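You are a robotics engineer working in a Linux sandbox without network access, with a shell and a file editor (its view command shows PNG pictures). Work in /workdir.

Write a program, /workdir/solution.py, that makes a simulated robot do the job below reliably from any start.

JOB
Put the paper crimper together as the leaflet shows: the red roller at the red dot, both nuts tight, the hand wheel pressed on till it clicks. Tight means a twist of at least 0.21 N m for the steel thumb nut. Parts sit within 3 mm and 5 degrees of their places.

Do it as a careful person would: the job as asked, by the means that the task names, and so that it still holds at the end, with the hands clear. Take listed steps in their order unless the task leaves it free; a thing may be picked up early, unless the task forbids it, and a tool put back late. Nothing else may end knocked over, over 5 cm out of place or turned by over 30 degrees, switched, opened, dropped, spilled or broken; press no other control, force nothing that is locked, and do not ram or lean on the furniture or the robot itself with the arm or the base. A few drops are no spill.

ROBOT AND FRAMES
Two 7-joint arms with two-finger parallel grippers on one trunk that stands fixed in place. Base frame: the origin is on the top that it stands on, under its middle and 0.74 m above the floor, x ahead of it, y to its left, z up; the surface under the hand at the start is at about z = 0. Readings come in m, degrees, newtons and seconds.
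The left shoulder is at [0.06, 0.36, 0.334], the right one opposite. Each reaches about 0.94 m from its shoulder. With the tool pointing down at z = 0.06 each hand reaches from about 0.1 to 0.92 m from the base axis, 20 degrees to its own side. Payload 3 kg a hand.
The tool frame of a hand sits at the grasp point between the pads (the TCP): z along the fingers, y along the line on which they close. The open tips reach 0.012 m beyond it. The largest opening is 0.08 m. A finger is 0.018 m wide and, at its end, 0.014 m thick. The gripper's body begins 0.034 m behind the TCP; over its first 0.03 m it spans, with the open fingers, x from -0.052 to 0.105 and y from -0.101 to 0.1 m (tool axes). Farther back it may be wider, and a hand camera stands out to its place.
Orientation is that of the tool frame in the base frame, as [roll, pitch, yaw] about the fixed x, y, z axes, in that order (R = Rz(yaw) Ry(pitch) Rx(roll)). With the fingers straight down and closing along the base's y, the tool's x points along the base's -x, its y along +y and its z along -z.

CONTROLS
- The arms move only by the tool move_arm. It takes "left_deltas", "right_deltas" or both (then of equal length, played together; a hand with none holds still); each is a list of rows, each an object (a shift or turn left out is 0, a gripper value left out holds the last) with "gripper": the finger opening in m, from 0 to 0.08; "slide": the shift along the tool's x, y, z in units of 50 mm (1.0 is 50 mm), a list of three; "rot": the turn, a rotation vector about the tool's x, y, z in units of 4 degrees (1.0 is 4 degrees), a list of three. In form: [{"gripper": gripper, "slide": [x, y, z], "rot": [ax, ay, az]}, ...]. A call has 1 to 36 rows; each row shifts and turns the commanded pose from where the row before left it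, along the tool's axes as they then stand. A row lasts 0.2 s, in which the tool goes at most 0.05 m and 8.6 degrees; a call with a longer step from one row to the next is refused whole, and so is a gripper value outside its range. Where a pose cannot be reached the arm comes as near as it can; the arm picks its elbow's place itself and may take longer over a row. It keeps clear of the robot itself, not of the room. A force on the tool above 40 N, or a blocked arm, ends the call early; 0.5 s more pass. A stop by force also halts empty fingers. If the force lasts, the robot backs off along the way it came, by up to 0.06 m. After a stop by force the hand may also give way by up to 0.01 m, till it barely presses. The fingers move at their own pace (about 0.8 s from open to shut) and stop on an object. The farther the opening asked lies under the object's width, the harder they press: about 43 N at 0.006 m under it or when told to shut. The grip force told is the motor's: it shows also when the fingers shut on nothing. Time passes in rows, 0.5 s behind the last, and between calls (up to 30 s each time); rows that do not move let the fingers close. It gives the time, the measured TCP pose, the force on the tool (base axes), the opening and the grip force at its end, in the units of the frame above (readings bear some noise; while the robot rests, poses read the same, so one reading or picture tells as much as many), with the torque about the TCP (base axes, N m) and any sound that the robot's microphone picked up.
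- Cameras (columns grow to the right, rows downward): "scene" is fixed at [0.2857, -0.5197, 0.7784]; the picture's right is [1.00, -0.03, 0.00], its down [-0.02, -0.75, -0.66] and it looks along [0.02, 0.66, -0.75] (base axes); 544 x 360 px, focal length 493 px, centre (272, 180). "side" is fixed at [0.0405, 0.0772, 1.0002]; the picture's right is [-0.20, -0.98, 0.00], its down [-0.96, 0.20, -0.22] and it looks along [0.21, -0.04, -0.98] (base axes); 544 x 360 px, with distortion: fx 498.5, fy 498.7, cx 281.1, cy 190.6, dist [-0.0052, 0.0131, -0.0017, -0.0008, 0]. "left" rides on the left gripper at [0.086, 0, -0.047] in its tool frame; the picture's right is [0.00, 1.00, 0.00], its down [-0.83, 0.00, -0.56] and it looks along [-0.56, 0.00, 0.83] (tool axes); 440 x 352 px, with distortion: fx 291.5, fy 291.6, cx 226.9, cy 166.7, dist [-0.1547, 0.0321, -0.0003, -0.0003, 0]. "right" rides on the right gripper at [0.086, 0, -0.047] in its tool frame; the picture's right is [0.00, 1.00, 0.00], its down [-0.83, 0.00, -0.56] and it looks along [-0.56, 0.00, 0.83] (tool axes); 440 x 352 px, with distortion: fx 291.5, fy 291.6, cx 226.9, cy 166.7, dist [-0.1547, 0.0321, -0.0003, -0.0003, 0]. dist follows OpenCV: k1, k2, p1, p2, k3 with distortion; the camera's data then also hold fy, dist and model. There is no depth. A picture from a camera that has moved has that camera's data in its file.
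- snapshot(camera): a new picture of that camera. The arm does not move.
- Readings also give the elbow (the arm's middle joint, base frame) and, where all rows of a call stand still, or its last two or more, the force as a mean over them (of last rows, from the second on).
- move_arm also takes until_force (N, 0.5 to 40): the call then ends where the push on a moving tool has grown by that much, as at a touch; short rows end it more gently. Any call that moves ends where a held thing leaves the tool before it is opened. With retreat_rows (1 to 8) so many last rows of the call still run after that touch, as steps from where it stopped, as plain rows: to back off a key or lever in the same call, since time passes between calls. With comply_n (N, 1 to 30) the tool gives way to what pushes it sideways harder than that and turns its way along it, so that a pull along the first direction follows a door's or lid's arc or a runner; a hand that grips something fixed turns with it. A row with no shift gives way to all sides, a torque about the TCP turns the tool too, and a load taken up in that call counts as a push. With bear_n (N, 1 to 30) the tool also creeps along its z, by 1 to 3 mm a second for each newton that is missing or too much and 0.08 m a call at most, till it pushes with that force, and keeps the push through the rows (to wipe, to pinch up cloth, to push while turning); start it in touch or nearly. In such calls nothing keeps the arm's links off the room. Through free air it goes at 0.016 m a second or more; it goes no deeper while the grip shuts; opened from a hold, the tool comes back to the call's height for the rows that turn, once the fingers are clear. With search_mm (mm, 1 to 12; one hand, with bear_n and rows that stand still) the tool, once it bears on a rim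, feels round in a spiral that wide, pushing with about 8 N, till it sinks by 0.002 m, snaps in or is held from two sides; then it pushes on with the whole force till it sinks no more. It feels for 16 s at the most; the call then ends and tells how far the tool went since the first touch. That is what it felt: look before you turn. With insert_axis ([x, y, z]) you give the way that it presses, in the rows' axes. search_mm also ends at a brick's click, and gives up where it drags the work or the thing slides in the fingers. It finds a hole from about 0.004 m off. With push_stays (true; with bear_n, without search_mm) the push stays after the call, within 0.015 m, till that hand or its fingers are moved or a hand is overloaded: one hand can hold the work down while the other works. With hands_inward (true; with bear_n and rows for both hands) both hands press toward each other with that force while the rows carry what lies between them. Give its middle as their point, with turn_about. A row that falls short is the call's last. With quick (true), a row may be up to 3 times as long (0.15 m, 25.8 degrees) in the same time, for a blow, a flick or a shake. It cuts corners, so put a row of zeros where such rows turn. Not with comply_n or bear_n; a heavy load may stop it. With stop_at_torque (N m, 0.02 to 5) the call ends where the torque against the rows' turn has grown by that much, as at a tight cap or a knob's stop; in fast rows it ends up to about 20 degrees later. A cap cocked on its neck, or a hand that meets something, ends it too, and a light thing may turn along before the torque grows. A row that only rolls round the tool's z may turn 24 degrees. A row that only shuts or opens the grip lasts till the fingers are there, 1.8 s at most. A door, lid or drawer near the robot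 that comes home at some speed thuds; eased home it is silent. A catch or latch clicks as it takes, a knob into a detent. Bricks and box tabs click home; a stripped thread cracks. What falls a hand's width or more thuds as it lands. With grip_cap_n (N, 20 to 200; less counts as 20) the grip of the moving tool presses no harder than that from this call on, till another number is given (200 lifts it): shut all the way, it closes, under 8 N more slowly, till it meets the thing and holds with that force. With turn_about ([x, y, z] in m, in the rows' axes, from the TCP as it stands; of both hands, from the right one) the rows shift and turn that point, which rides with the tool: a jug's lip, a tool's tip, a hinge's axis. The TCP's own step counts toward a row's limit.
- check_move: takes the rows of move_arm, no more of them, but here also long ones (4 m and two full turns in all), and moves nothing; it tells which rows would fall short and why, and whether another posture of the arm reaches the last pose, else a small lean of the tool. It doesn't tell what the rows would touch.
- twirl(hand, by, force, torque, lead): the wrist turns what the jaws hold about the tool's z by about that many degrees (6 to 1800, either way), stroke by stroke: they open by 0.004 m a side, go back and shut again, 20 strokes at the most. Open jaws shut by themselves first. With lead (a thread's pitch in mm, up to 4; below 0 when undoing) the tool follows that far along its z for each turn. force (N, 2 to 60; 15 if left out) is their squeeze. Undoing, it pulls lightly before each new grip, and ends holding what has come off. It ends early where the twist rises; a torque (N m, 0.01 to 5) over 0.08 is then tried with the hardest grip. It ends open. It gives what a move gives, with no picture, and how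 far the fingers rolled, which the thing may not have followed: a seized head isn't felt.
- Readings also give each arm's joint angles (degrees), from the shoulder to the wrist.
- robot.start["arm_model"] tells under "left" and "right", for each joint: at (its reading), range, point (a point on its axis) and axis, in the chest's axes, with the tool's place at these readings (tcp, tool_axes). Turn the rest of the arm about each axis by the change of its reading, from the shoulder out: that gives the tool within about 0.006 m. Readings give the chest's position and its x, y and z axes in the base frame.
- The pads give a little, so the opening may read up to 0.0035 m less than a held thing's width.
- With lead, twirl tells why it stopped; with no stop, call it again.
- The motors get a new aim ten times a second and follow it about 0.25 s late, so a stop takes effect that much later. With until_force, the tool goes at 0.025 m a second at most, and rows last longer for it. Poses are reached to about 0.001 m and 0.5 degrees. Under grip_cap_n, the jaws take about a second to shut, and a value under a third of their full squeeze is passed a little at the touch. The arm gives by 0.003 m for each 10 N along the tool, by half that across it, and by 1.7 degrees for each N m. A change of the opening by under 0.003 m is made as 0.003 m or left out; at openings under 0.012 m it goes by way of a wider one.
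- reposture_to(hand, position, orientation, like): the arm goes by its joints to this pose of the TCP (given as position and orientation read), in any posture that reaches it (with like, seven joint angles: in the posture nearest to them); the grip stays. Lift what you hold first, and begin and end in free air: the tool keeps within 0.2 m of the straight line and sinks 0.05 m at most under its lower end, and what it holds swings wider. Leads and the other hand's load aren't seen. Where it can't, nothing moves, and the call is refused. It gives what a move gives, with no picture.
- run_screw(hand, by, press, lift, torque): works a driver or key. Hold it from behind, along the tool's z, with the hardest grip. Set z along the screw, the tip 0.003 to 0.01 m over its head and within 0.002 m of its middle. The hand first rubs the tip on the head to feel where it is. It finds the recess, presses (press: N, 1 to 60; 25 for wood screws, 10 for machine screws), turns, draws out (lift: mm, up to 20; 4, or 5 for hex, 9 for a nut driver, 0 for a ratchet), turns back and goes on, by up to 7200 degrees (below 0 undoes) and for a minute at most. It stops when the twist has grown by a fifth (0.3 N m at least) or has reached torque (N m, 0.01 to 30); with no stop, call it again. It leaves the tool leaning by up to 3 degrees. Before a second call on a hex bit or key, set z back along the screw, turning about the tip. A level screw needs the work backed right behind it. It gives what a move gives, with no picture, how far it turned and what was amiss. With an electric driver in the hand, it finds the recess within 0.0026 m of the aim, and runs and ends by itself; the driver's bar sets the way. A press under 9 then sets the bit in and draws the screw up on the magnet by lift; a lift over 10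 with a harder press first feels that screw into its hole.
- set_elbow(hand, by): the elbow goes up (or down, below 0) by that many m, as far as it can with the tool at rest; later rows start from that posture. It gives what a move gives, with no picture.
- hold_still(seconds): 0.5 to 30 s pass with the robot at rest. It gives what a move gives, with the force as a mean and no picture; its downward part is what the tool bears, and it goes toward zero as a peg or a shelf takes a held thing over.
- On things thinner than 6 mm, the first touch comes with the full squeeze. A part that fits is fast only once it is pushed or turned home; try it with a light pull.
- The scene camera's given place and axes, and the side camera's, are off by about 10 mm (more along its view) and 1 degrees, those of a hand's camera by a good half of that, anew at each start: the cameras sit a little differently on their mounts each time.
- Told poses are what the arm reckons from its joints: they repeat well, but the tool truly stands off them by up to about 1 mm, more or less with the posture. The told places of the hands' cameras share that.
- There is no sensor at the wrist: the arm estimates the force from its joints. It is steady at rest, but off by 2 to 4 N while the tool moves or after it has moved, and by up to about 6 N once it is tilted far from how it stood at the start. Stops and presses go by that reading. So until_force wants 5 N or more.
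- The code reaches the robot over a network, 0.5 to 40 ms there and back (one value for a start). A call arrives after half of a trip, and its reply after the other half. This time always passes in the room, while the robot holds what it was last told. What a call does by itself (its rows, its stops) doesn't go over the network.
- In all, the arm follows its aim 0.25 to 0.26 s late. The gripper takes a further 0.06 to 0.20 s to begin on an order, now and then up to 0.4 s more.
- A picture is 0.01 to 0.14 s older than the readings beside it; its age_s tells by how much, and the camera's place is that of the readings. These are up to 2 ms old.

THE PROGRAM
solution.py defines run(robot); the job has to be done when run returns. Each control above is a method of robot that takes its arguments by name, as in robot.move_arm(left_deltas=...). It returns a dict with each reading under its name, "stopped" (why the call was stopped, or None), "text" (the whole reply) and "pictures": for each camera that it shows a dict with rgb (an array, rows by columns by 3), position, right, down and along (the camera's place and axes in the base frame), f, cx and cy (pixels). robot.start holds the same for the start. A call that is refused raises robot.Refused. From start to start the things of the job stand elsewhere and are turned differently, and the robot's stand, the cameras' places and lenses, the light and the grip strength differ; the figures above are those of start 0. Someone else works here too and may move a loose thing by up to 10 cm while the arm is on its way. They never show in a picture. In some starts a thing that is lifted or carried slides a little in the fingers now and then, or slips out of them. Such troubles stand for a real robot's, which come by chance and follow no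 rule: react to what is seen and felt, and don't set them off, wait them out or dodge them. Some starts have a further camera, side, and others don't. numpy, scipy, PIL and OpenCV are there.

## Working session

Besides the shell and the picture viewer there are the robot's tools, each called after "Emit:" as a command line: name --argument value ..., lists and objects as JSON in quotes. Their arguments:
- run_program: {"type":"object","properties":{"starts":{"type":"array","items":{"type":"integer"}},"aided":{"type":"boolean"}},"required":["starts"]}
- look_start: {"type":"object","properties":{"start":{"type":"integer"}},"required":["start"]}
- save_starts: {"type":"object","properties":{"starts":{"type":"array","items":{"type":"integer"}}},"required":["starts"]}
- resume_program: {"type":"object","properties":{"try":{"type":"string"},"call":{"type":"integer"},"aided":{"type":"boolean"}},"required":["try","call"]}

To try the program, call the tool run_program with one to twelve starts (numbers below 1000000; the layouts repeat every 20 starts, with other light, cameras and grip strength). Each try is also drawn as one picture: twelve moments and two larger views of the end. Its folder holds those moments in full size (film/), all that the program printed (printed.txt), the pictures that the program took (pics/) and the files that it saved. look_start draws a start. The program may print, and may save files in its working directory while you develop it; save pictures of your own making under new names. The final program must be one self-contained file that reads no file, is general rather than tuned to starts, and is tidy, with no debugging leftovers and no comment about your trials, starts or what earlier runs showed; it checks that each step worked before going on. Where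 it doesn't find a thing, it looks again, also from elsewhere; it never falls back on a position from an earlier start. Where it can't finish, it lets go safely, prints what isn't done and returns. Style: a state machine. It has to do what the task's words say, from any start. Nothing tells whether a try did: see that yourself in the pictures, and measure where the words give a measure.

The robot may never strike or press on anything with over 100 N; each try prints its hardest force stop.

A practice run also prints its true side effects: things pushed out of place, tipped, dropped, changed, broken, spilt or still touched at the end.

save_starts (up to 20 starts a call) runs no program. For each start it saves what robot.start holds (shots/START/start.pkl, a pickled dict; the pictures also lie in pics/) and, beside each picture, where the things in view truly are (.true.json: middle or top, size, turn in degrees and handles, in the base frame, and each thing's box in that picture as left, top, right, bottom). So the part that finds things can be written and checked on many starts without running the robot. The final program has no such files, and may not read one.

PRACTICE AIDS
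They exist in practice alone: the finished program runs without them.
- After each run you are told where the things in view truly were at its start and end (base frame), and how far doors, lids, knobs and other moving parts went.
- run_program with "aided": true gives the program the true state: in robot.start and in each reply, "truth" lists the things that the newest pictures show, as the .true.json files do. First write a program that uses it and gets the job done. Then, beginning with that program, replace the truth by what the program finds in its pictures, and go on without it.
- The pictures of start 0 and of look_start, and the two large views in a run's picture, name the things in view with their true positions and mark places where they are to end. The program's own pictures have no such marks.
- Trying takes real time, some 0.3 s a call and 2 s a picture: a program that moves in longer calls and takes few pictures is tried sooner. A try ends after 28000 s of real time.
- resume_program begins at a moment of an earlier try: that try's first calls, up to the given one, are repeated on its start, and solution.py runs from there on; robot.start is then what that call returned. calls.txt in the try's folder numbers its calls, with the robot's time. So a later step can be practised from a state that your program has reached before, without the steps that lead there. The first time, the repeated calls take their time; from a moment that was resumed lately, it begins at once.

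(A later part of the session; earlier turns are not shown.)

View /workdir/v/n30.png

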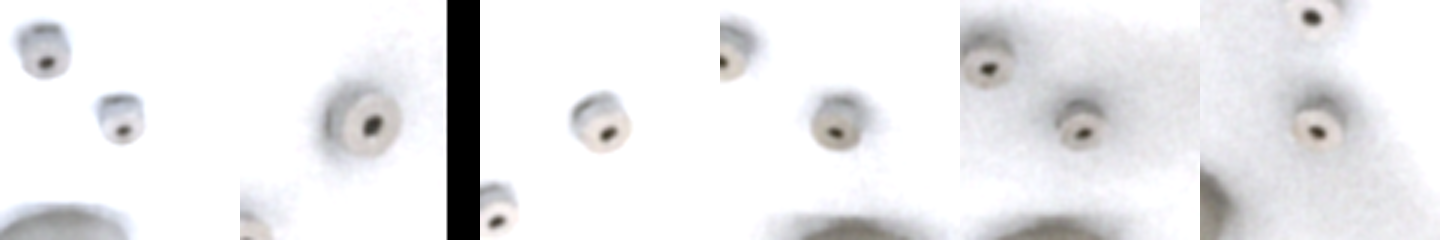

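View /workdir/v/m30.png

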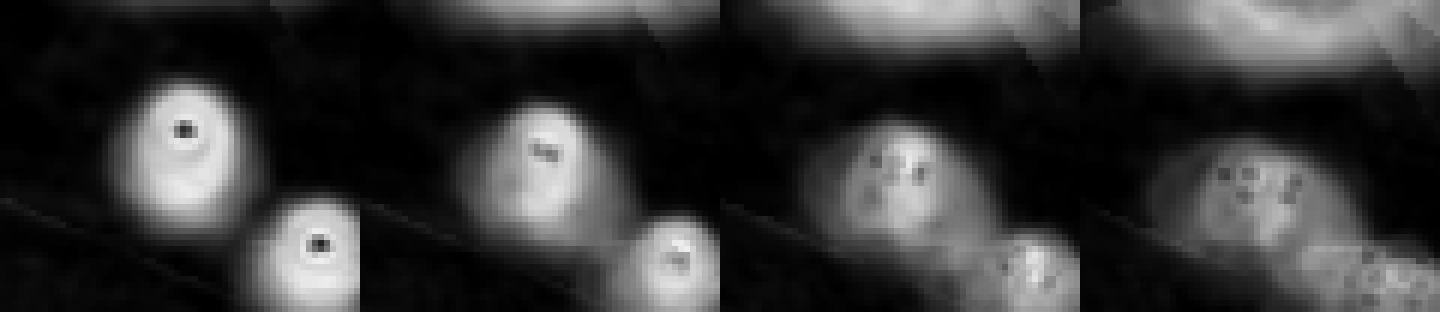

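Emit:
run_program --starts '[50,70,40,41,42,43,44,45,47,54,56,59]' --aided true

```text
start 50: the program ran to its end; ended at 1076 s after 478 calls; force stops 0; side effects: none; picture: runs/046_start50/film.png
truly, at the start (base frame, m): brass bush middle [0.317, -0.052, 0.008], turned -26.0 degrees; brass bush middle [0.304, 0.081, 0.008], turned 54.0 degrees; spacer sleeve middle [0.436, 0.327, 0.066], turned -87.0 degrees; idle roller middle [0.402, 0.13, 0.055], turned -94.0 degrees; brass bush middle [0.485, -0.215, 0.008], turned -177.0 degrees; brass bush middle [0.227, -0.125, 0.008], turned -26.0 degrees; spacer sleeve middle [0.45, -0.134, 0.066], turned -75.0 degrees; drive roller middle [0.453, 0.007, 0.062], turned 157.0 degrees; bearing plate middle [0.245, 0.256, 0.005], turned 123.0 degrees; steel thumb nut middle [0.194, 0.053, 0.009], turned -84.0 degrees; steel thumb nut middle [0.147, -0.002, 0.009], turned -179.0 degrees; hand wheel middle [0.447, 0.07, 0.014], turned 92.0 degrees; paper crimper leaflet middle [0.601, 0.087, 0.133], turned -90.0 degrees; parts block middle [0.412, -0.112, 0.022], turned -75.0 degrees; brass thumb nut middle [0.458, -0.33, 0.009], turned 90.0 degrees; parts block middle [0.407, 0.294, 0.022], turned -87.0 degrees
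truly, at the end (base frame, m): brass bush middle [0.358, 0.09, 0.019], turned -166.0 degrees; brass bush middle [0.358, 0.059, 0.019], turned 163.0 degrees; spacer sleeve middle [0.358, 0.009, 0.058], turned -36.0 degrees; idle roller middle [0.358, 0.09, 0.062], turned -24.0 degrees; brass bush middle [0.358, 0.059, 0.109], turned 174.0 degrees; brass bush middle [0.358, 0.09, 0.109], turned 114.0 degrees; spacer sleeve middle [0.358, 0.141, 0.058], turned -45.0 degrees; drive roller middle [0.358, 0.059, 0.069], turned 158.0 degrees; bearing plate middle [0.358, 0.075, 0.103], turned 90.0 degrees; steel thumb nut middle [0.358, 0.009, 0.117], turned -161.0 degrees; steel thumb nut middle [0.358, 0.141, 0.117], turned -12.0 degrees; hand wheel middle [0.358, 0.059, 0.133], turned -88.0 degrees
lower bush: in place
lower bush: in place
red roller: in place
idle roller: in place
sleeve: in place
sleeve: in place
plate: in place
upper bush: in place
upper bush: in place
thumb nut: in place
thumb nut: in place
hand wheel: in place
The crimper is put together.

start 70: the program ran to its end; ended at 861 s after 379 calls; force stops 0; side effects: none; picture: runs/046_start70/film.png
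truly, at the start (base frame, m): brass bush middle [0.317, -0.052, 0.008], turned -26.0 degrees; brass bush middle [0.304, 0.081, 0.008], turned 54.0 degrees; spacer sleeve middle [0.436, 0.327, 0.066], turned -87.0 degrees; idle roller middle [0.402, 0.13, 0.055], turned -94.0 degrees; brass bush middle [0.485, -0.215, 0.008], turned -177.0 degrees; brass bush middle [0.227, -0.125, 0.008], turned -26.0 degrees; spacer sleeve middle [0.45, -0.134, 0.066], turned -75.0 degrees; drive roller middle [0.453, 0.007, 0.062], turned 157.0 degrees; bearing plate middle [0.245, 0.256, 0.005], turned 123.0 degrees; steel thumb nut middle [0.194, 0.053, 0.009], turned -84.0 degrees; steel thumb nut middle [0.147, -0.002, 0.009], turned -179.0 degrees; hand wheel middle [0.447, 0.07, 0.014], turned 92.0 degrees; paper crimper leaflet middle [0.601, 0.087, 0.133], turned -90.0 degrees; parts block middle [0.412, -0.112, 0.022], turned -75.0 degrees; brass thumb nut middle [0.458, -0.33, 0.009], turned 90.0 degrees; parts block middle [0.407, 0.294, 0.022], turned -87.0 degrees
truly, at the end (base frame, m): brass bush middle [0.358, 0.09, 0.019], turned -166.0 degrees; brass bush middle [0.358, 0.06, 0.019], turned 160.0 degrees; spacer sleeve middle [0.436, 0.327, 0.066], turned -86.0 degrees; idle roller middle [0.476, 0.168, 0.015], turned -31.0 degrees; brass bush middle [0.485, -0.215, 0.008], turned -177.0 degrees; brass bush middle [0.227, -0.125, 0.008], turned -26.0 degrees; spacer sleeve middle [0.45, -0.134, 0.066], turned -75.0 degrees; drive roller middle [0.358, 0.06, 0.069], turned 157.0 degrees; bearing plate middle [0.245, 0.256, 0.005], turned 123.0 degrees; steel thumb nut middle [0.194, 0.053, 0.009], turned -84.0 degrees; steel thumb nut middle [0.147, -0.002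, 0.009], turned -179.0 degrees; hand wheel middle [0.447, 0.07, 0.014], turned 92.0 degrees
lower bush: in place
lower bush: in place
red roller: in place
carry: the right hand did not arrive (stopped in row 3 (right hand): the held thing left the tool; the commanded pose is now the measured one)
choose: no idle roller is found
choose: no idle roller is found
choose: no idle roller is found
choose: no idle roller is found
choose: no idle roller is found
choose: no idle roller is found
choose: no idle roller is found
choose: no idle roller is found
Not done: idle roller, sleeve, sleeve, plate, upper bush, upper bush, thumb nut, thumb nut, hand wheel.

start 40: the program ran to its end; ended at 1060 s after 412 calls; force stops 0; side effects: none; picture: runs/046_start40/film.png
truly, at the start (base frame, m): brass bush middle [0.299, 0.037, 0.026], turned 121.0 degrees; brass bush middle [0.245, 0.252, 0.008], turned -53.0 degrees; spacer sleeve middle [0.403, 0.319, 0.066], turned -89.0 degrees; idle roller middle [0.392, 0.102, 0.055], turned 166.0 degrees; brass bush middle [0.139, 0.121, 0.008], turned -125.0 degrees; brass bush middle [0.312, 0.104, 0.026], turned 16.0 degrees; spacer sleeve middle [0.356, -0.188, 0.066], turned -91.0 degrees; drive roller middle [0.324, -0.067, 0.062], turned -95.0 degrees; bearing plate middle [0.136, -0.014, 0.005], turned -123.0 degrees; steel thumb nut middle [0.255, 0.142, 0.009], turned -146.0 degrees; steel thumb nut middle [0.236, -0.04, 0.009], turned 131.0 degrees; hand wheel middle [0.391, 0.013, 0.014], turned -32.0 degrees; paper crimper leaflet middle [0.544, 0.085, 0.133], turned -91.0 degrees; parts block middle [0.372, 0.288, 0.022], turned -89.0 degrees; parts block middle [0.326, -0.156, 0.022],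 turned -91.0 degrees; brass thumb nut middle [0.408, -0.33, 0.009], turned 90.0 degrees
truly, at the end (base frame, m): brass bush middle [0.308, 0.091, 0.019], turned -79.0 degrees; brass bush middle [0.308, 0.091, 0.109], turned -135.0 degrees; spacer sleeve middle [0.308, 0.009, 0.058], turned -39.0 degrees; idle roller middle [0.308, 0.091, 0.062], turned -124.0 degrees; brass bush middle [0.308, 0.06, 0.109], turned 25.0 degrees; brass bush middle [0.308, 0.06, 0.019], turned -164.0 degrees; spacer sleeve middle [0.308, 0.141, 0.058], turned -61.0 degrees; drive roller middle [0.308, 0.06, 0.069], turned -95.0 degrees; bearing plate middle [0.308, 0.075, 0.103], turned 90.0 degrees; steel thumb nut middle [0.308, 0.009, 0.117], turned -161.0 degrees; steel thumb nut middle [0.308, 0.141, 0.117], turned 102.0 degrees; hand wheel middle [0.308, 0.06, 0.133], turned 178.0 degrees
lower bush: in place
lower bush: in place
red roller: in place
idle roller: in place
sleeve: in place
sleeve: in place
plate: in place
upper bush: in place
upper bush: in place
thumb nut: in place
thumb nut: in place
hand wheel: in place
The crimper is put together.

start 41: the program ran to its end; ended at 1283 s after 564 calls; force stops 0; side effects: none; picture: runs/046_start41/film.png
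truly, at the start (base frame, m): brass bush middle [0.378, -0.003, 0.008], turned -139.0 degrees; brass bush middle [0.281, 0.294, 0.026], turned -114.0 degrees; spacer sleeve middle [0.429, 0.414, 0.066], turned -63.0 degrees; idle roller middle [0.353, 0.253, 0.055], turned -15.0 degrees; brass bush middle [0.313, 0.08, 0.008], turned 52.0 degrees; brass bush middle [0.466, 0.127, 0.008], turned 35.0 degrees; spacer sleeve middle [0.486, -0.125, 0.066], turned -91.0 degrees; drive roller middle [0.505, 0.08, 0.062], turned 88.0 degrees; bearing plate middle [0.18, -0.016, 0.005], turned -29.0 degrees; steel thumb nut middle [0.279, 0.287, 0.009], turned 23.0 degrees; steel thumb nut middle [0.341, -0.057, 0.009], turned 96.0 degrees; hand wheel middle [0.495, 0.19, 0.014], turned -9.0 degrees; parts block middle [0.415, 0.372, 0.022], turned -63.0 degrees; paper crimper leaflet middle [0.642, 0.167, 0.133], turned -91.0 degrees; parts block middle [0.455, -0.094, 0.022], turned -91.0 degrees; brass thumb nut middle [0.508, -0.28, 0.009], turned 90.0 degrees
truly, at the end (base frame, m): brass bush middle [0.408, 0.14, 0.019], turned -58.0 degrees; brass bush middle [0.408, 0.109, 0.019], turned -25.0 degrees; spacer sleeve middle [0.408, 0.191, 0.058], turned -33.0 degrees; idle roller middle [0.408, 0.14, 0.062], turned 55.0 degrees; brass bush middle [0.408, 0.11, 0.109], turned 90.0 degrees; brass bush middle [0.408, 0.14, 0.109], turned 44.0 degrees; spacer sleeve middle [0.408, 0.059, 0.058], turned -57.0 degrees; drive roller middle [0.408, 0.11, 0.069], turned 88.0 degrees; bearing plate middle [0.408, 0.125, 0.103], turned -90.0 degrees; steel thumb nut middle [0.408, 0.191, 0.117], turned -19.0 degrees; steel thumb nut middle [0.408, 0.059, 0.117], turned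 72.0 degrees; hand wheel middle [0.408, 0.11, 0.133], turned 130.0 degrees
lower bush: in place
lower bush: in place
red roller: in place
idle roller: in place
sleeve: in place
sleeve: in place
lay: the left hand does not get down (stopped in row 6 (left hand): the held thing left the tool; the commanded pose is now the measured one)
plate: in place
upper bush: in place
upper bush: in place
thumb nut: in place
thumb nut: in place
hand wheel: in place
The crimper is put together.

start 42: the program ran to its end; ended at 1310 s after 602 calls; force stops 0; side effects: none; picture: runs/046_start42/film.png
truly, at the start (base frame, m): brass bush middle [0.294, 0.239, 0.008], turned -37.0 degrees; brass bush middle [0.311, 0.343, 0.008], turned -34.0 degrees; spacer sleeve middle [0.463, 0.335, 0.066], turned -73.0 degrees; idle roller middle [0.481, 0.276, 0.061], turned -73.0 degrees; brass bush middle [0.558, -0.193, 0.008], turned 5.0 degrees; brass bush middle [0.41, 0.109, 0.026], turned -33.0 degrees; spacer sleeve middle [0.476, -0.163, 0.066], turned -102.0 degrees; drive roller middle [0.489, -0.103, 0.068], turned -102.0 degrees; bearing plate middle [0.169, -0.02, 0.005], turned -156.0 degrees; steel thumb nut middle [0.472, 0.154, 0.009], turned -165.0 degrees; steel thumb nut middle [0.303, -0.048, 0.009], turned 103.0 degrees; hand wheel middle [0.494, 0.029, 0.014], turned 113.0 degrees; paper crimper leaflet middle [0.642, 0.076, 0.133], turned -90.0 degrees; parts block middle [0.452, -0.127, 0.022], turned -102.0 degrees; parts block middle [0.443, 0.296, 0.022], turned -73.0 degrees; heart tile middle [0.378, -0.283, 0.013], turned -86.0 degrees
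truly, at the end (base frame, m): brass bush middle [0.408, 0.091, 0.109], turned 4.0 degrees; brass bush middle [0.408, 0.059, 0.109], turned 8.0 degrees; spacer sleeve middle [0.408, 0.141, 0.058], turned 137.0 degrees; idle roller middle [0.408, 0.09, 0.062], turned -3.0 degrees; brass bush middle [0.408, 0.09, 0.019], turned -137.0 degrees; brass bush middle [0.408, 0.06, 0.019], turned 83.0 degrees; spacer sleeve middle [0.408, 0.009, 0.058], turned -52.0 degrees; drive roller middle [0.408, 0.059, 0.069], turned -99.0 degrees; bearing plate middle [0.408, 0.075, 0.103], turned 90.0 degrees; steel thumb nut middle [0.408, 0.141, 0.117], turned 59.0 degrees; steel thumb nut middle [0.408, 0.009, 0.117], turned 80.0 degrees; hand wheel middle [0.408, 0.059, 0.133], turned 141.0 degrees
lower bush: in place
lower bush: in place
red roller: in place
idle roller: in place
sleeve: in place
sleeve: in place
approach: the plate is no longer where it was
plate: in place
upper bush: in place
upper bush: in place
thumb nut: in place
carry: the nut is not in the hand
thumb nut: in place
carry: the right arm was stopped on its way (stopped (right hand): the held thing left the tool; the commanded pose is now the measured one)
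hand wheel: in place
The crimper is put together.

start 43: the program ran to its end; ended at 1130 s after 474 calls; force stops 1, the hardest at 44 N; side effects: none; picture: runs/046_start43/film.png
truly, at the start (base frame, m): brass bush middle [0.275, 0.255, 0.008], turned -58.0 degrees; brass bush middle [0.472, 0.151, 0.008], turned 93.0 degrees; spacer sleeve middle [0.491, 0.42, 0.066], turned -98.0 degrees; idle roller middle [0.428, 0.267, 0.055], turned 3.0 degrees; brass bush middle [0.415, 0.144, 0.026], turned 54.0 degrees; brass bush middle [0.439, 0.189, 0.026], turned -82.0 degrees; spacer sleeve middle [0.491, -0.102, 0.066], turned -82.0 degrees; drive roller middle [0.473, 0.082, 0.062], turned -95.0 degrees; bearing plate middle [0.227, 0.289, 0.005], turned 80.0 degrees; steel thumb nut middle [0.349, 0.387, 0.009], turned -178.0 degrees; steel thumb nut middle [0.251, -0.008, 0.009], turned -80.0 degrees; hand wheel middle [0.499, 0.253, 0.014], turned -10.0 degrees; parts block middle [0.456, 0.393, 0.022], turned -98.0 degrees; paper crimper leaflet middle [0.646, 0.189, 0.133], turned -89.0 degrees; parts block middle [0.456, -0.075, 0.022], turned -82.0 degrees; heart tile middle [0.378, -0.183, 0.013], turned -86.0 degrees
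truly, at the end (base frame, m): brass bush middle [0.408, 0.191, 0.109], turned -158.0 degrees; brass bush middle [0.408, 0.16, 0.109], turned 151.0 degrees; spacer sleeve middle [0.408, 0.241, 0.058], turned -68.0 degrees; idle roller middle [0.408, 0.19, 0.062], turned 63.0 degrees; brass bush middle [0.408, 0.16, 0.019], turned 3.0 degrees; brass bush middle [0.408, 0.191, 0.019], turned -111.0 degrees; spacer sleeve middle [0.407, 0.109, 0.058], turned -32.0 degrees; drive roller middle [0.407, 0.16, 0.069], turned -96.0 degrees; bearing plate middle [0.408, 0.175, 0.103], turned 90.0 degrees; steel thumb nut middle [0.408, 0.241, 0.117], turned 158.0 degrees; steel thumb nut middle [0.408, 0.109, 0.117], turned -101.0 degrees; hand wheel middle [0.407, 0.16, 0.133], turned 131.0 degrees
lower bush: in place
lower bush: in place
red roller: in place
idle roller: in place
sleeve: in place
sleeve: in place
plate: in place
upper bush: in place
upper bush: in place
thumb nut: in place
approach: the left arm was stopped on its way (stopped (left hand): the force on the tool passed its limit at 44 N (the readings are from after the stop); the commanded pose is now the measured one)
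thumb nut: in place
hand wheel: in place
The crimper is put together.

start 44: the program ran to its end; ended at 1129 s after 452 calls; force stops 0; side effects: none; picture: runs/046_start44/film.png
truly, at the start (base frame, m): brass bush middle [0.23, -0.013, 0.008], turned 151.0 degrees; brass bush middle [0.253, 0.044, 0.008], turned -15.0 degrees; spacer sleeve middle [0.497, 0.333, 0.066], turned -108.0 degrees; idle roller middle [0.363, 0.209, 0.055], turned 4.0 degrees; brass bush middle [0.34, 0.095, 0.008], turned 7.0 degrees; brass bush middle [0.39, 0.14, 0.026], turned 163.0 degrees; spacer sleeve middle [0.426, -0.165, 0.066], turned -74.0 degrees; drive roller middle [0.399, -0.025, 0.066], turned 76.0 degrees; bearing plate middle [0.255, 0.231, 0.005], turned 118.0 degrees; steel thumb nut middle [0.329, 0.367, 0.009], turned -8.0 degrees; steel thumb nut middle [0.318, 0.007, 0.009], turned -175.0 degrees; hand wheel middle [0.487, 0.048, 0.014], turned 132.0 degrees; paper crimper leaflet middle [0.649, 0.086, 0.133], turned -91.0 degrees; parts block middle [0.458, 0.314, 0.022], turned -108.0 degrees; parts block middle [0.388, -0.144, 0.022], turned -74.0 degrees; brass thumb nut middle [0.508, -0.33, 0.009], turned 90.0 degrees
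truly, at the end (base frame, m): brass bush middle [0.408, 0.091, 0.019], turned 33.0 degrees; brass bush middle [0.408, 0.09, 0.109], turned 35.0 degrees; spacer sleeve middle [0.408, 0.141, 0.058], turned -89.0 degrees; idle roller middle [0.408, 0.091, 0.062], turned 79.0 degrees; brass bush middle [0.408, 0.06, 0.019], turned 47.0 degrees; brass bush middle [0.408, 0.06, 0.109], turned 50.0 degrees; spacer sleeve middle [0.408, 0.009, 0.058], turned -24.0 degrees; drive roller middle [0.408, 0.06, 0.069], turned 57.0 degrees; bearing plate middle [0.408, 0.075, 0.103], turned 90.0 degrees; steel thumb nut middle [0.408, 0.141, 0.117], turned -34.0 degrees; steel thumb nut middle [0.408, 0.009, 0.117], turned 160.0 degrees; hand wheel middle [0.408, 0.06, 0.133], turned -48.0 degrees
lower bush: in place
lower bush: in place
red roller: in place
idle roller: in place
sleeve: in place
sleeve: in place
plate: in place
upper bush: in place
upper bush: in place
thumb nut: in place
thumb nut: in place
hand wheel: in place
The crimper is put together.

start 45: the program ran to its end; ended at 1084 s after 465 calls; force stops 0; side effects: none; picture: runs/046_start45/film.png
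truly, at the start (base frame, m): brass bush middle [0.242, 0.1, 0.008], turned 8.0 degrees; brass bush middle [0.322, 0.333, 0.008], turned 40.0 degrees; spacer sleeve middle [0.399, 0.297, 0.066], turned -88.0 degrees; idle roller middle [0.454, 0.146, 0.055], turned -38.0 degrees; brass bush middle [0.487, -0.241, 0.008], turned -168.0 degrees; brass bush middle [0.321, -0.085, 0.008], turned -56.0 degrees; spacer sleeve middle [0.479, -0.166, 0.066], turned -90.0 degrees; drive roller middle [0.508, -0.056, 0.062], turned 149.0 degrees; bearing plate middle [0.184, 0.052, 0.005], turned -31.0 degrees; steel thumb nut middle [0.301, 0.097, 0.009], turned 110.0 degrees; steel thumb nut middle [0.299, 0.04, 0.009], turned 94.0 degrees; hand wheel middle [0.478, 0.019, 0.014], turned -26.0 degrees; paper crimper leaflet middle [0.642, 0.127, 0.133], turned -89.0 degrees; parts block middle [0.448, -0.135, 0.022], turned -90.0 degrees; parts block middle [0.37, 0.265, 0.022], turned -88.0 degrees; brass thumb nut middle [0.508, -0.33, 0.009], turned 90.0 degrees
truly, at the end (base frame, m): brass bush middle [0.408, 0.091, 0.109], turned 59.0 degrees; brass bush middle [0.408, 0.091, 0.019], turned -11.0 degrees; spacer sleeve middle [0.408, 0.141, 0.058], turned -58.0 degrees; idle roller middle [0.408, 0.091, 0.062], turned 32.0 degrees; brass bush middle [0.408, 0.06, 0.109], turned 170.0 degrees; brass bush middle [0.407, 0.059, 0.019], turned 14.0 degrees; spacer sleeve middle [0.408, 0.009, 0.058], turned -40.0 degrees; drive roller middle [0.407, 0.06, 0.069], turned 148.0 degrees; bearing plate middle [0.408, 0.075, 0.103], turned -90.0 degrees; steel thumb nut middle [0.408, 0.009, 0.117], turned 81.0 degrees; steel thumb nut middle [0.408, 0.141, 0.117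], turned 69.0 degrees; hand wheel middle [0.407, 0.06, 0.133], turned -167.0 degrees
lower bush: in place
lower bush: in place
red roller: in place
idle roller: in place
sleeve: in place
sleeve: in place
approach: the plate is no longer where it was
plate: in place
upper bush: in place
upper bush: in place
thumb nut: in place
thumb nut: in place
hand wheel: in place
The crimper is put together.

start 47: the program ran to its end; ended at 1166 s after 469 calls; force stops 0; side effects: none; picture: runs/046_start47/film.png
truly, at the start (base frame, m): brass bush middle [0.307, 0.115, 0.008], turned 106.0 degrees; brass bush middle [0.31, 0.241, 0.008], turned 10.0 degrees; spacer sleeve middle [0.476, 0.311, 0.066], turned -91.0 degrees; idle roller middle [0.58, 0.37, 0.055], turned -168.0 degrees; brass bush middle [0.287, 0.177, 0.008], turned -121.0 degrees; brass bush middle [0.238, -0.084, 0.008], turned 175.0 degrees; spacer sleeve middle [0.452, -0.182, 0.066], turned -100.0 degrees; drive roller middle [0.487, -0.028, 0.015], turned -90.0 degrees; bearing plate middle [0.255, 0.306, 0.005], turned -102.0 degrees; steel thumb nut middle [0.334, 0.162, 0.009], turned 168.0 degrees; steel thumb nut middle [0.256, -0.038, 0.009], turned 58.0 degrees; hand wheel middle [0.488, 0.139, 0.014], turned -105.0 degrees; paper crimper leaflet middle [0.641, 0.07, 0.133], turned -89.0 degrees; parts block middle [0.427, -0.147, 0.022], turned -100.0 degrees; parts block middle [0.444, 0.281, 0.022], turned -91.0 degrees; brass thumb nut middle [0.508, -0.33, 0.009], turned 90.0 degrees
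truly, at the end (base frame, m): brass bush middle [0.408, 0.06, 0.109], turned 149.0 degrees; brass bush middle [0.408, 0.06, 0.019], turned 81.0 degrees; spacer sleeve middle [0.408, 0.141, 0.058], turned -62.0 degrees; idle roller middle [0.409, 0.091, 0.062], turned 82.0 degrees; brass bush middle [0.408, 0.091, 0.019], turned 117.0 degrees; brass bush middle [0.409, 0.091, 0.109], turned -165.0 degrees; spacer sleeve middle [0.407, 0.009, 0.058], turned 130.0 degrees; drive roller middle [0.408, 0.06, 0.069], turned -179.0 degrees; bearing plate middle [0.408, 0.075, 0.103], turned 90.0 degrees; steel thumb nut middle [0.408, 0.141, 0.117], turned -46.0 degrees; steel thumb nut middle [0.408, 0.009, 0.117], turned 30.0 degrees; hand wheel middle [0.408, 0.06, 0.133], turned 45.0 degrees
lower bush: in place
lower bush: in place
red roller: in place
idle roller: in place
sleeve: in place
sleeve: in place
plate: in place
upper bush: in place
upper bush: in place
thumb nut: in place
thumb nut: in place
hand wheel: in place
The crimper is put together.

start 54: the program ran to its end; ended at 918 s after 390 calls; force stops 0; side effects: none; picture: runs/046_start54/film.png
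truly, at the start (base frame, m): brass bush middle [0.349, 0.028, 0.008], turned -68.0 degrees; brass bush middle [0.377, 0.371, 0.008], turned -18.0 degrees; spacer sleeve middle [0.479, 0.316, 0.066], turned -90.0 degrees; idle roller middle [0.509, 0.147, 0.055], turned 12.0 degrees; brass bush middle [0.425, 0.052, 0.026], turned 97.0 degrees; brass bush middle [0.263, -0.054, 0.008], turned -56.0 degrees; spacer sleeve middle [0.485, -0.129, 0.066], turned -60.0 degrees; drive roller middle [0.494, 0.008, 0.062], turned 102.0 degrees; bearing plate middle [0.234, 0.1, 0.005], turned -141.0 degrees; steel thumb nut middle [0.282, 0.304, 0.009], turned 78.0 degrees; steel thumb nut middle [0.225, -0.07, 0.009], turned -57.0 degrees; hand wheel middle [0.494, 0.067, 0.014], turned 90.0 degrees; paper crimper leaflet middle [0.642, 0.087, 0.133], turned -90.0 degrees; parts block middle [0.443, -0.118, 0.022], turned -60.0 degrees; brass thumb nut middle [0.508, -0.33, 0.009], turned 90.0 degrees; parts block middle [0.448, 0.285, 0.022], turned -90.0 degrees
truly, at the end (base frame, m): brass bush middle [0.408, 0.09, 0.019], turned 174.0 degrees; brass bush middle [0.408, 0.059, 0.109], turned 23.0 degrees; spacer sleeve middle [0.408, 0.141, 0.058], turned 140.0 degrees; idle roller middle [0.408, 0.09, 0.062], turned 82.0 degrees; brass bush middle [0.408, 0.059, 0.019], turned 117.0 degrees; brass bush middle [0.408, 0.09, 0.109], turned -5.0 degrees; spacer sleeve middle [0.408, 0.009, 0.058], turned -9.0 degrees; drive roller middle [0.408, 0.059, 0.069], turned 102.0 degrees; bearing plate middle [0.408, 0.075, 0.103], turned -90.0 degrees; steel thumb nut middle [0.408, 0.009, 0.117], turned 25.0 degrees; steel thumb nut middle [0.408, 0.141, 0.117],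 turned -79.0 degrees; hand wheel middle [0.408, 0.059, 0.133], turned -90.0 degrees
lower bush: in place
lower bush: in place
red roller: in place
idle roller: in place
sleeve: in place
sleeve: in place
plate: in place
upper bush: in place
upper bush: in place
thumb nut: in place
thumb nut: in place
hand wheel: in place
The crimper is put together.

start 56: the program ran to its end; ended at 1117 s after 424 calls; force stops 0; side effects: none; picture: runs/046_start56/film.png
truly, at the start (base frame, m): brass bush middle [0.321, 0.415, 0.008], turned -6.0 degrees; brass bush middle [0.248, 0.114, 0.008], turned 39.0 degrees; spacer sleeve middle [0.429, 0.366, 0.066], turned -90.0 degrees; idle roller middle [0.262, 0.313, 0.055], turned -39.0 degrees; brass bush middle [0.235, -0.078, 0.026], turned -126.0 degrees; brass bush middle [0.296, 0.009, 0.008], turned 1.0 degrees; spacer sleeve middle [0.37, -0.151, 0.066], turned -111.0 degrees; drive roller middle [0.451, 0.021, 0.062], turned 172.0 degrees; bearing plate middle [0.18, 0.163, 0.005], turned 120.0 degrees; steel thumb nut middle [0.415, 0.237, 0.009], turned 49.0 degrees; steel thumb nut middle [0.232, -0.089, 0.009], turned 145.0 degrees; hand wheel middle [0.44, 0.171, 0.014], turned -82.0 degrees; paper crimper leaflet middle [0.589, 0.134, 0.133], turned -89.0 degrees; parts block middle [0.352, -0.111, 0.022], turned -111.0 degrees; parts block middle [0.398, 0.335, 0.022], turned -90.0 degrees
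truly, at the end (base frame, m): brass bush middle [0.359, 0.141, 0.109], turned -6.0 degrees; brass bush middle [0.358, 0.11, 0.109], turned 84.0 degrees; spacer sleeve middle [0.357, 0.191, 0.058], turned 79.0 degrees; idle roller middle [0.358, 0.141, 0.062], turned -119.0 degrees; brass bush middle [0.358, 0.11, 0.019], turned -65.0 degrees; brass bush middle [0.358, 0.141, 0.019], turned -111.0 degrees; spacer sleeve middle [0.359, 0.059, 0.058], turned -59.0 degrees; drive roller middle [0.358, 0.11, 0.069], turned 157.0 degrees; bearing plate middle [0.358, 0.126, 0.103], turned 90.0 degrees; steel thumb nut middle [0.358, 0.059, 0.117], turned 130.0 degrees; steel thumb nut middle [0.358, 0.191, 0.117], turned 115.0 degrees; hand wheel middle [0.358, 0.11, 0.133], turned 49.0 degrees
lower bush: in place
lower bush: in place
red roller: in place
idle roller: in place
sleeve: in place
sleeve: in place
plate: in place
upper bush: in place
upper bush: in place
thumb nut: in place
thumb nut: in place
hand wheel: in place
The crimper is put together.

start 59: the program ran to its end; ended at 1068 s after 425 calls; force stops 0; side effects: none; picture: runs/046_start59/film.png
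truly, at the start (base frame, m): brass bush middle [0.343, 0.305, 0.008], turned 116.0 degrees; brass bush middle [0.49, 0.234, 0.008], turned -4.0 degrees; spacer sleeve middle [0.486, 0.368, 0.066], turned -92.0 degrees; idle roller middle [0.458, 0.155, 0.055], turned 126.0 degrees; brass bush middle [0.356, 0.079, 0.008], turned 156.0 degrees; brass bush middle [0.31, 0.21, 0.008], turned -175.0 degrees; spacer sleeve middle [0.473, -0.107, 0.066], turned -94.0 degrees; drive roller middle [0.317, -0.023, 0.015], turned -94.0 degrees; bearing plate middle [0.247, 0.086, 0.005], turned -95.0 degrees; steel thumb nut middle [0.293, 0.256, 0.009], turned -106.0 degrees; steel thumb nut middle [0.26, -0.083, 0.009], turned 52.0 degrees; hand wheel middle [0.486, 0.031, 0.014], turned 77.0 degrees; paper crimper leaflet middle [0.639, 0.09, 0.133], turned -88.0 degrees; parts block middle [0.444, -0.074, 0.022], turned -94.0 degrees; parts block middle [0.454, 0.338, 0.022], turned -92.0 degrees; brass thumb nut middle [0.508, -0.28, 0.009], turned 90.0 degrees
truly, at the end (base frame, m): brass bush middle [0.408, 0.109, 0.019], turned -175.0 degrees; brass bush middle [0.408, 0.14, 0.109], turned 45.0 degrees; spacer sleeve middle [0.408, 0.191, 0.058], turned 87.0 degrees; idle roller middle [0.408, 0.14, 0.062], turned -157.0 degrees; brass bush middle [0.408, 0.14, 0.019], turned -151.0 degrees; brass bush middle [0.408, 0.109, 0.109], turned -126.0 degrees; spacer sleeve middle [0.408, 0.059, 0.058], turned -45.0 degrees; drive roller middle [0.408, 0.109, 0.069], turned 72.0 degrees; bearing plate middle [0.408, 0.125, 0.103], turned -90.0 degrees; steel thumb nut middle [0.408, 0.059, 0.117], turned -141.0 degrees; steel thumb nut middle [0.408, 0.191, 0.117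], turned 27.0 degrees; hand wheel middle [0.408, 0.109, 0.133], turned 66.0 degrees
lower bush: in place
lower bush: in place
red roller: in place
idle roller: in place
sleeve: in place
sleeve: in place
plate: in place
upper bush: in place
upper bush: in place
thumb nut: in place
thumb nut: in place
hand wheel: in place
The crimper is put together.
```

```bash
cd /workdir; cat lg.sh; grep -n -B28 -A14 "passed its limit" runs/046_start43/log.txt | cut -c1-230
```

```text
#!/bin/sh
# short log of a run
grep -v "^\[[0-9]*s c[0-9]*\]      " runs/$1/log.txt | grep -v "\] \(choose\|approach\|grasp\|carry\|insert\|release\|verify\|recover\|lay\)$" | sed 's/  */ /g; s/\[ /[/g; s/ t0 / /g; s/\([0-9]\)\. /\1 /g; s/\.\]/]/g' | cut -c1-${2:-170}
381-[1003s c334]      move_ r [406.8 108.8 124. ] w41.8 F [-0.5, -1.6, 0.8]    
382-[1003s c334]   twist 0.36
383-[1004s c335]      move_ r [406.8 108.8 124. ] w26.8 F [-1.1, -2.5, 1.6]    
384-[1005s c336]      move_ r [406.8 109.1 123.9] w27.3 F [0.5, 3.4, 0.5]    
385-[1006s c337]      move_ r [407.2 108.7 123.8] w41.3 F [0.4, 0.2, 0.0]    
386-[1006s c337]   twist 0.19
387-[1006s c338]      move_ r [407.3 109.1 123.8] w27.3 F [1.6, 1.8, -0.1]    
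388-[1007s c339]      move_ r [407.  109.2 123.8] w27.3 F [1.6, 1.1, 0.6]    
389-[1008s c340]      move_ r [407.  109.2 123.7] w41.3 F [1.1, -0.6, 0.7]    
390-[1008s c340]   twist 0.14
391-[1008s c341]      move_ r [407.  109.2 123.7] w27.3 F [0.5, -1.1, 1.1]    
392-[1009s c342]      move_ r [407.3 109.2 123.8] w26.8 F [1.4, 0.0, 0.5]    
393-[1010s c343]      move_ r [407.4 109.  123.7] w40.9 F [0.7, -0.1, 0.6]    
394-[1010s c343]   twist -0.01
395-[1010s c344]      move_ r [407.4 109.  123.7] w26.8 F [-0.1, -1.2, 1.5]    
396-[1011s c345]      move_ r [407.  109.3 123.7] w26.7 F [1.4, 0.1, 0.3]    
397-[1012s c346]      move_ r [407.  109.3 123.7] w41.7 F [-0.2, -1.1, 0.5]    
398-[1012s c346]   twist 0.29
399-[1013s c347]      move_ r [407.2 108.7 168.9] w41.7 F [-0.2, -0.8, 0.2] {'until_force': 15}   
400-[1013s c347] verify
401-[1013s c348]   seating 0.63 nut[407.8 108.9 117. ] t0 s0.60 1
402-[1013s c348]   seating 0.63 nut[407.8 108.9 117. ] t0 s1.00 1
403-[1013s c348]   true seat [0.2 0.1 0. ] 0
404-[1013s c348] choose
405-[1015s c348]   PLAN 2s left nut[348.4 386.9   9. ] t0 s0.58 -> ('thumb nut', 66) cost 7.3 hold [0.  0.  6.5] | yaw-0 pit-0 o41 c5.0 | yaw-0 pit-0 o41 c0.6
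406-[1015s c348] approach
407-[1016s c350]      move_ r [407.2 108.5 187.5] w41.7 F [0.5, -0.5, -0.5]    
408-[1017s c351]      repos r [ 339.8 -420.3  550.2] w41.7 F [-0.7, 0.7, 0.7]    
409:[1018s c352]      repos l [391.6 227.9 148.8] w29.1 F [1.1, 0.4, 0.2]  stopped (left hand): the force on the tool passed its limit at 44 N (the readings are from after the stop); th  
410:[1018s c352]   SETBACK the left arm was stopped on its way (stopped (left hand): the force on the tool passed its limit at 44 N (the readings are from after the stop); the commanded pose is now the measured one)
411-[1018s c352] recover
412-[1018s c353]      move_ l [390.2 225.8 150.8] w37.4 F [-11.9, -8.1, 20.8]    
413-[1019s c354]      move_ l [391.8 229.  188.2] w40.9 F [-0.5, 2.0, -0.1] {'until_force': 15}   
414-[1019s c354] survey
415-[1020s c356]      move_ l [391.7 228.7 212.7] w40.9 F [-0.9, 1.5, -0.3]    
416-[1021s c357]      repos l [340.2 360.  315. ] w40.9 F [-1.9, 1.0, -0.2]    
417-[1022s c358]      move_ l [340.2 360.  314.9] w80.0 F [-1.7, 1.0, -0.1]    
418-[1022s c359]      move_ l [340.2 360.  314.9] w80.0 F [-1.4, 0.9, 0.0]    
419-[1023s c361]      move_ l [340. 170. 315.] w80.0 F [-0.1, 1.6, 0.2]    
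420-[1025s c363]      move_ l [399.7 329.8 314.8] w80.0 F [-1.1, 1.0, -0.4]    
421-[1027s c365]      move_ l [460.2 330.4 315.2] w80.0 F [-0.1, 0.4, 0.9]    
422-[1028s c367]      move_ l [460.3 150.  314.7] w80.0 F [-0.9, 0.8, 1.2]    
423-[1030s c368]   walls [754.5 632. ] dot True base [407.8 174.9   9. ] 90.0 hand wheel[497.9 253.6  13.5] t0 s0.49; nut[348.2 387.3   9. ] t0 s0.58
424-[1030s c368] choose
```

```bash
cd /workdir; ./lg.sh runs/046_start70 260 | tail -50
```

```text
grep: runs/runs/046_start70/log.txt: No such file or directory
```

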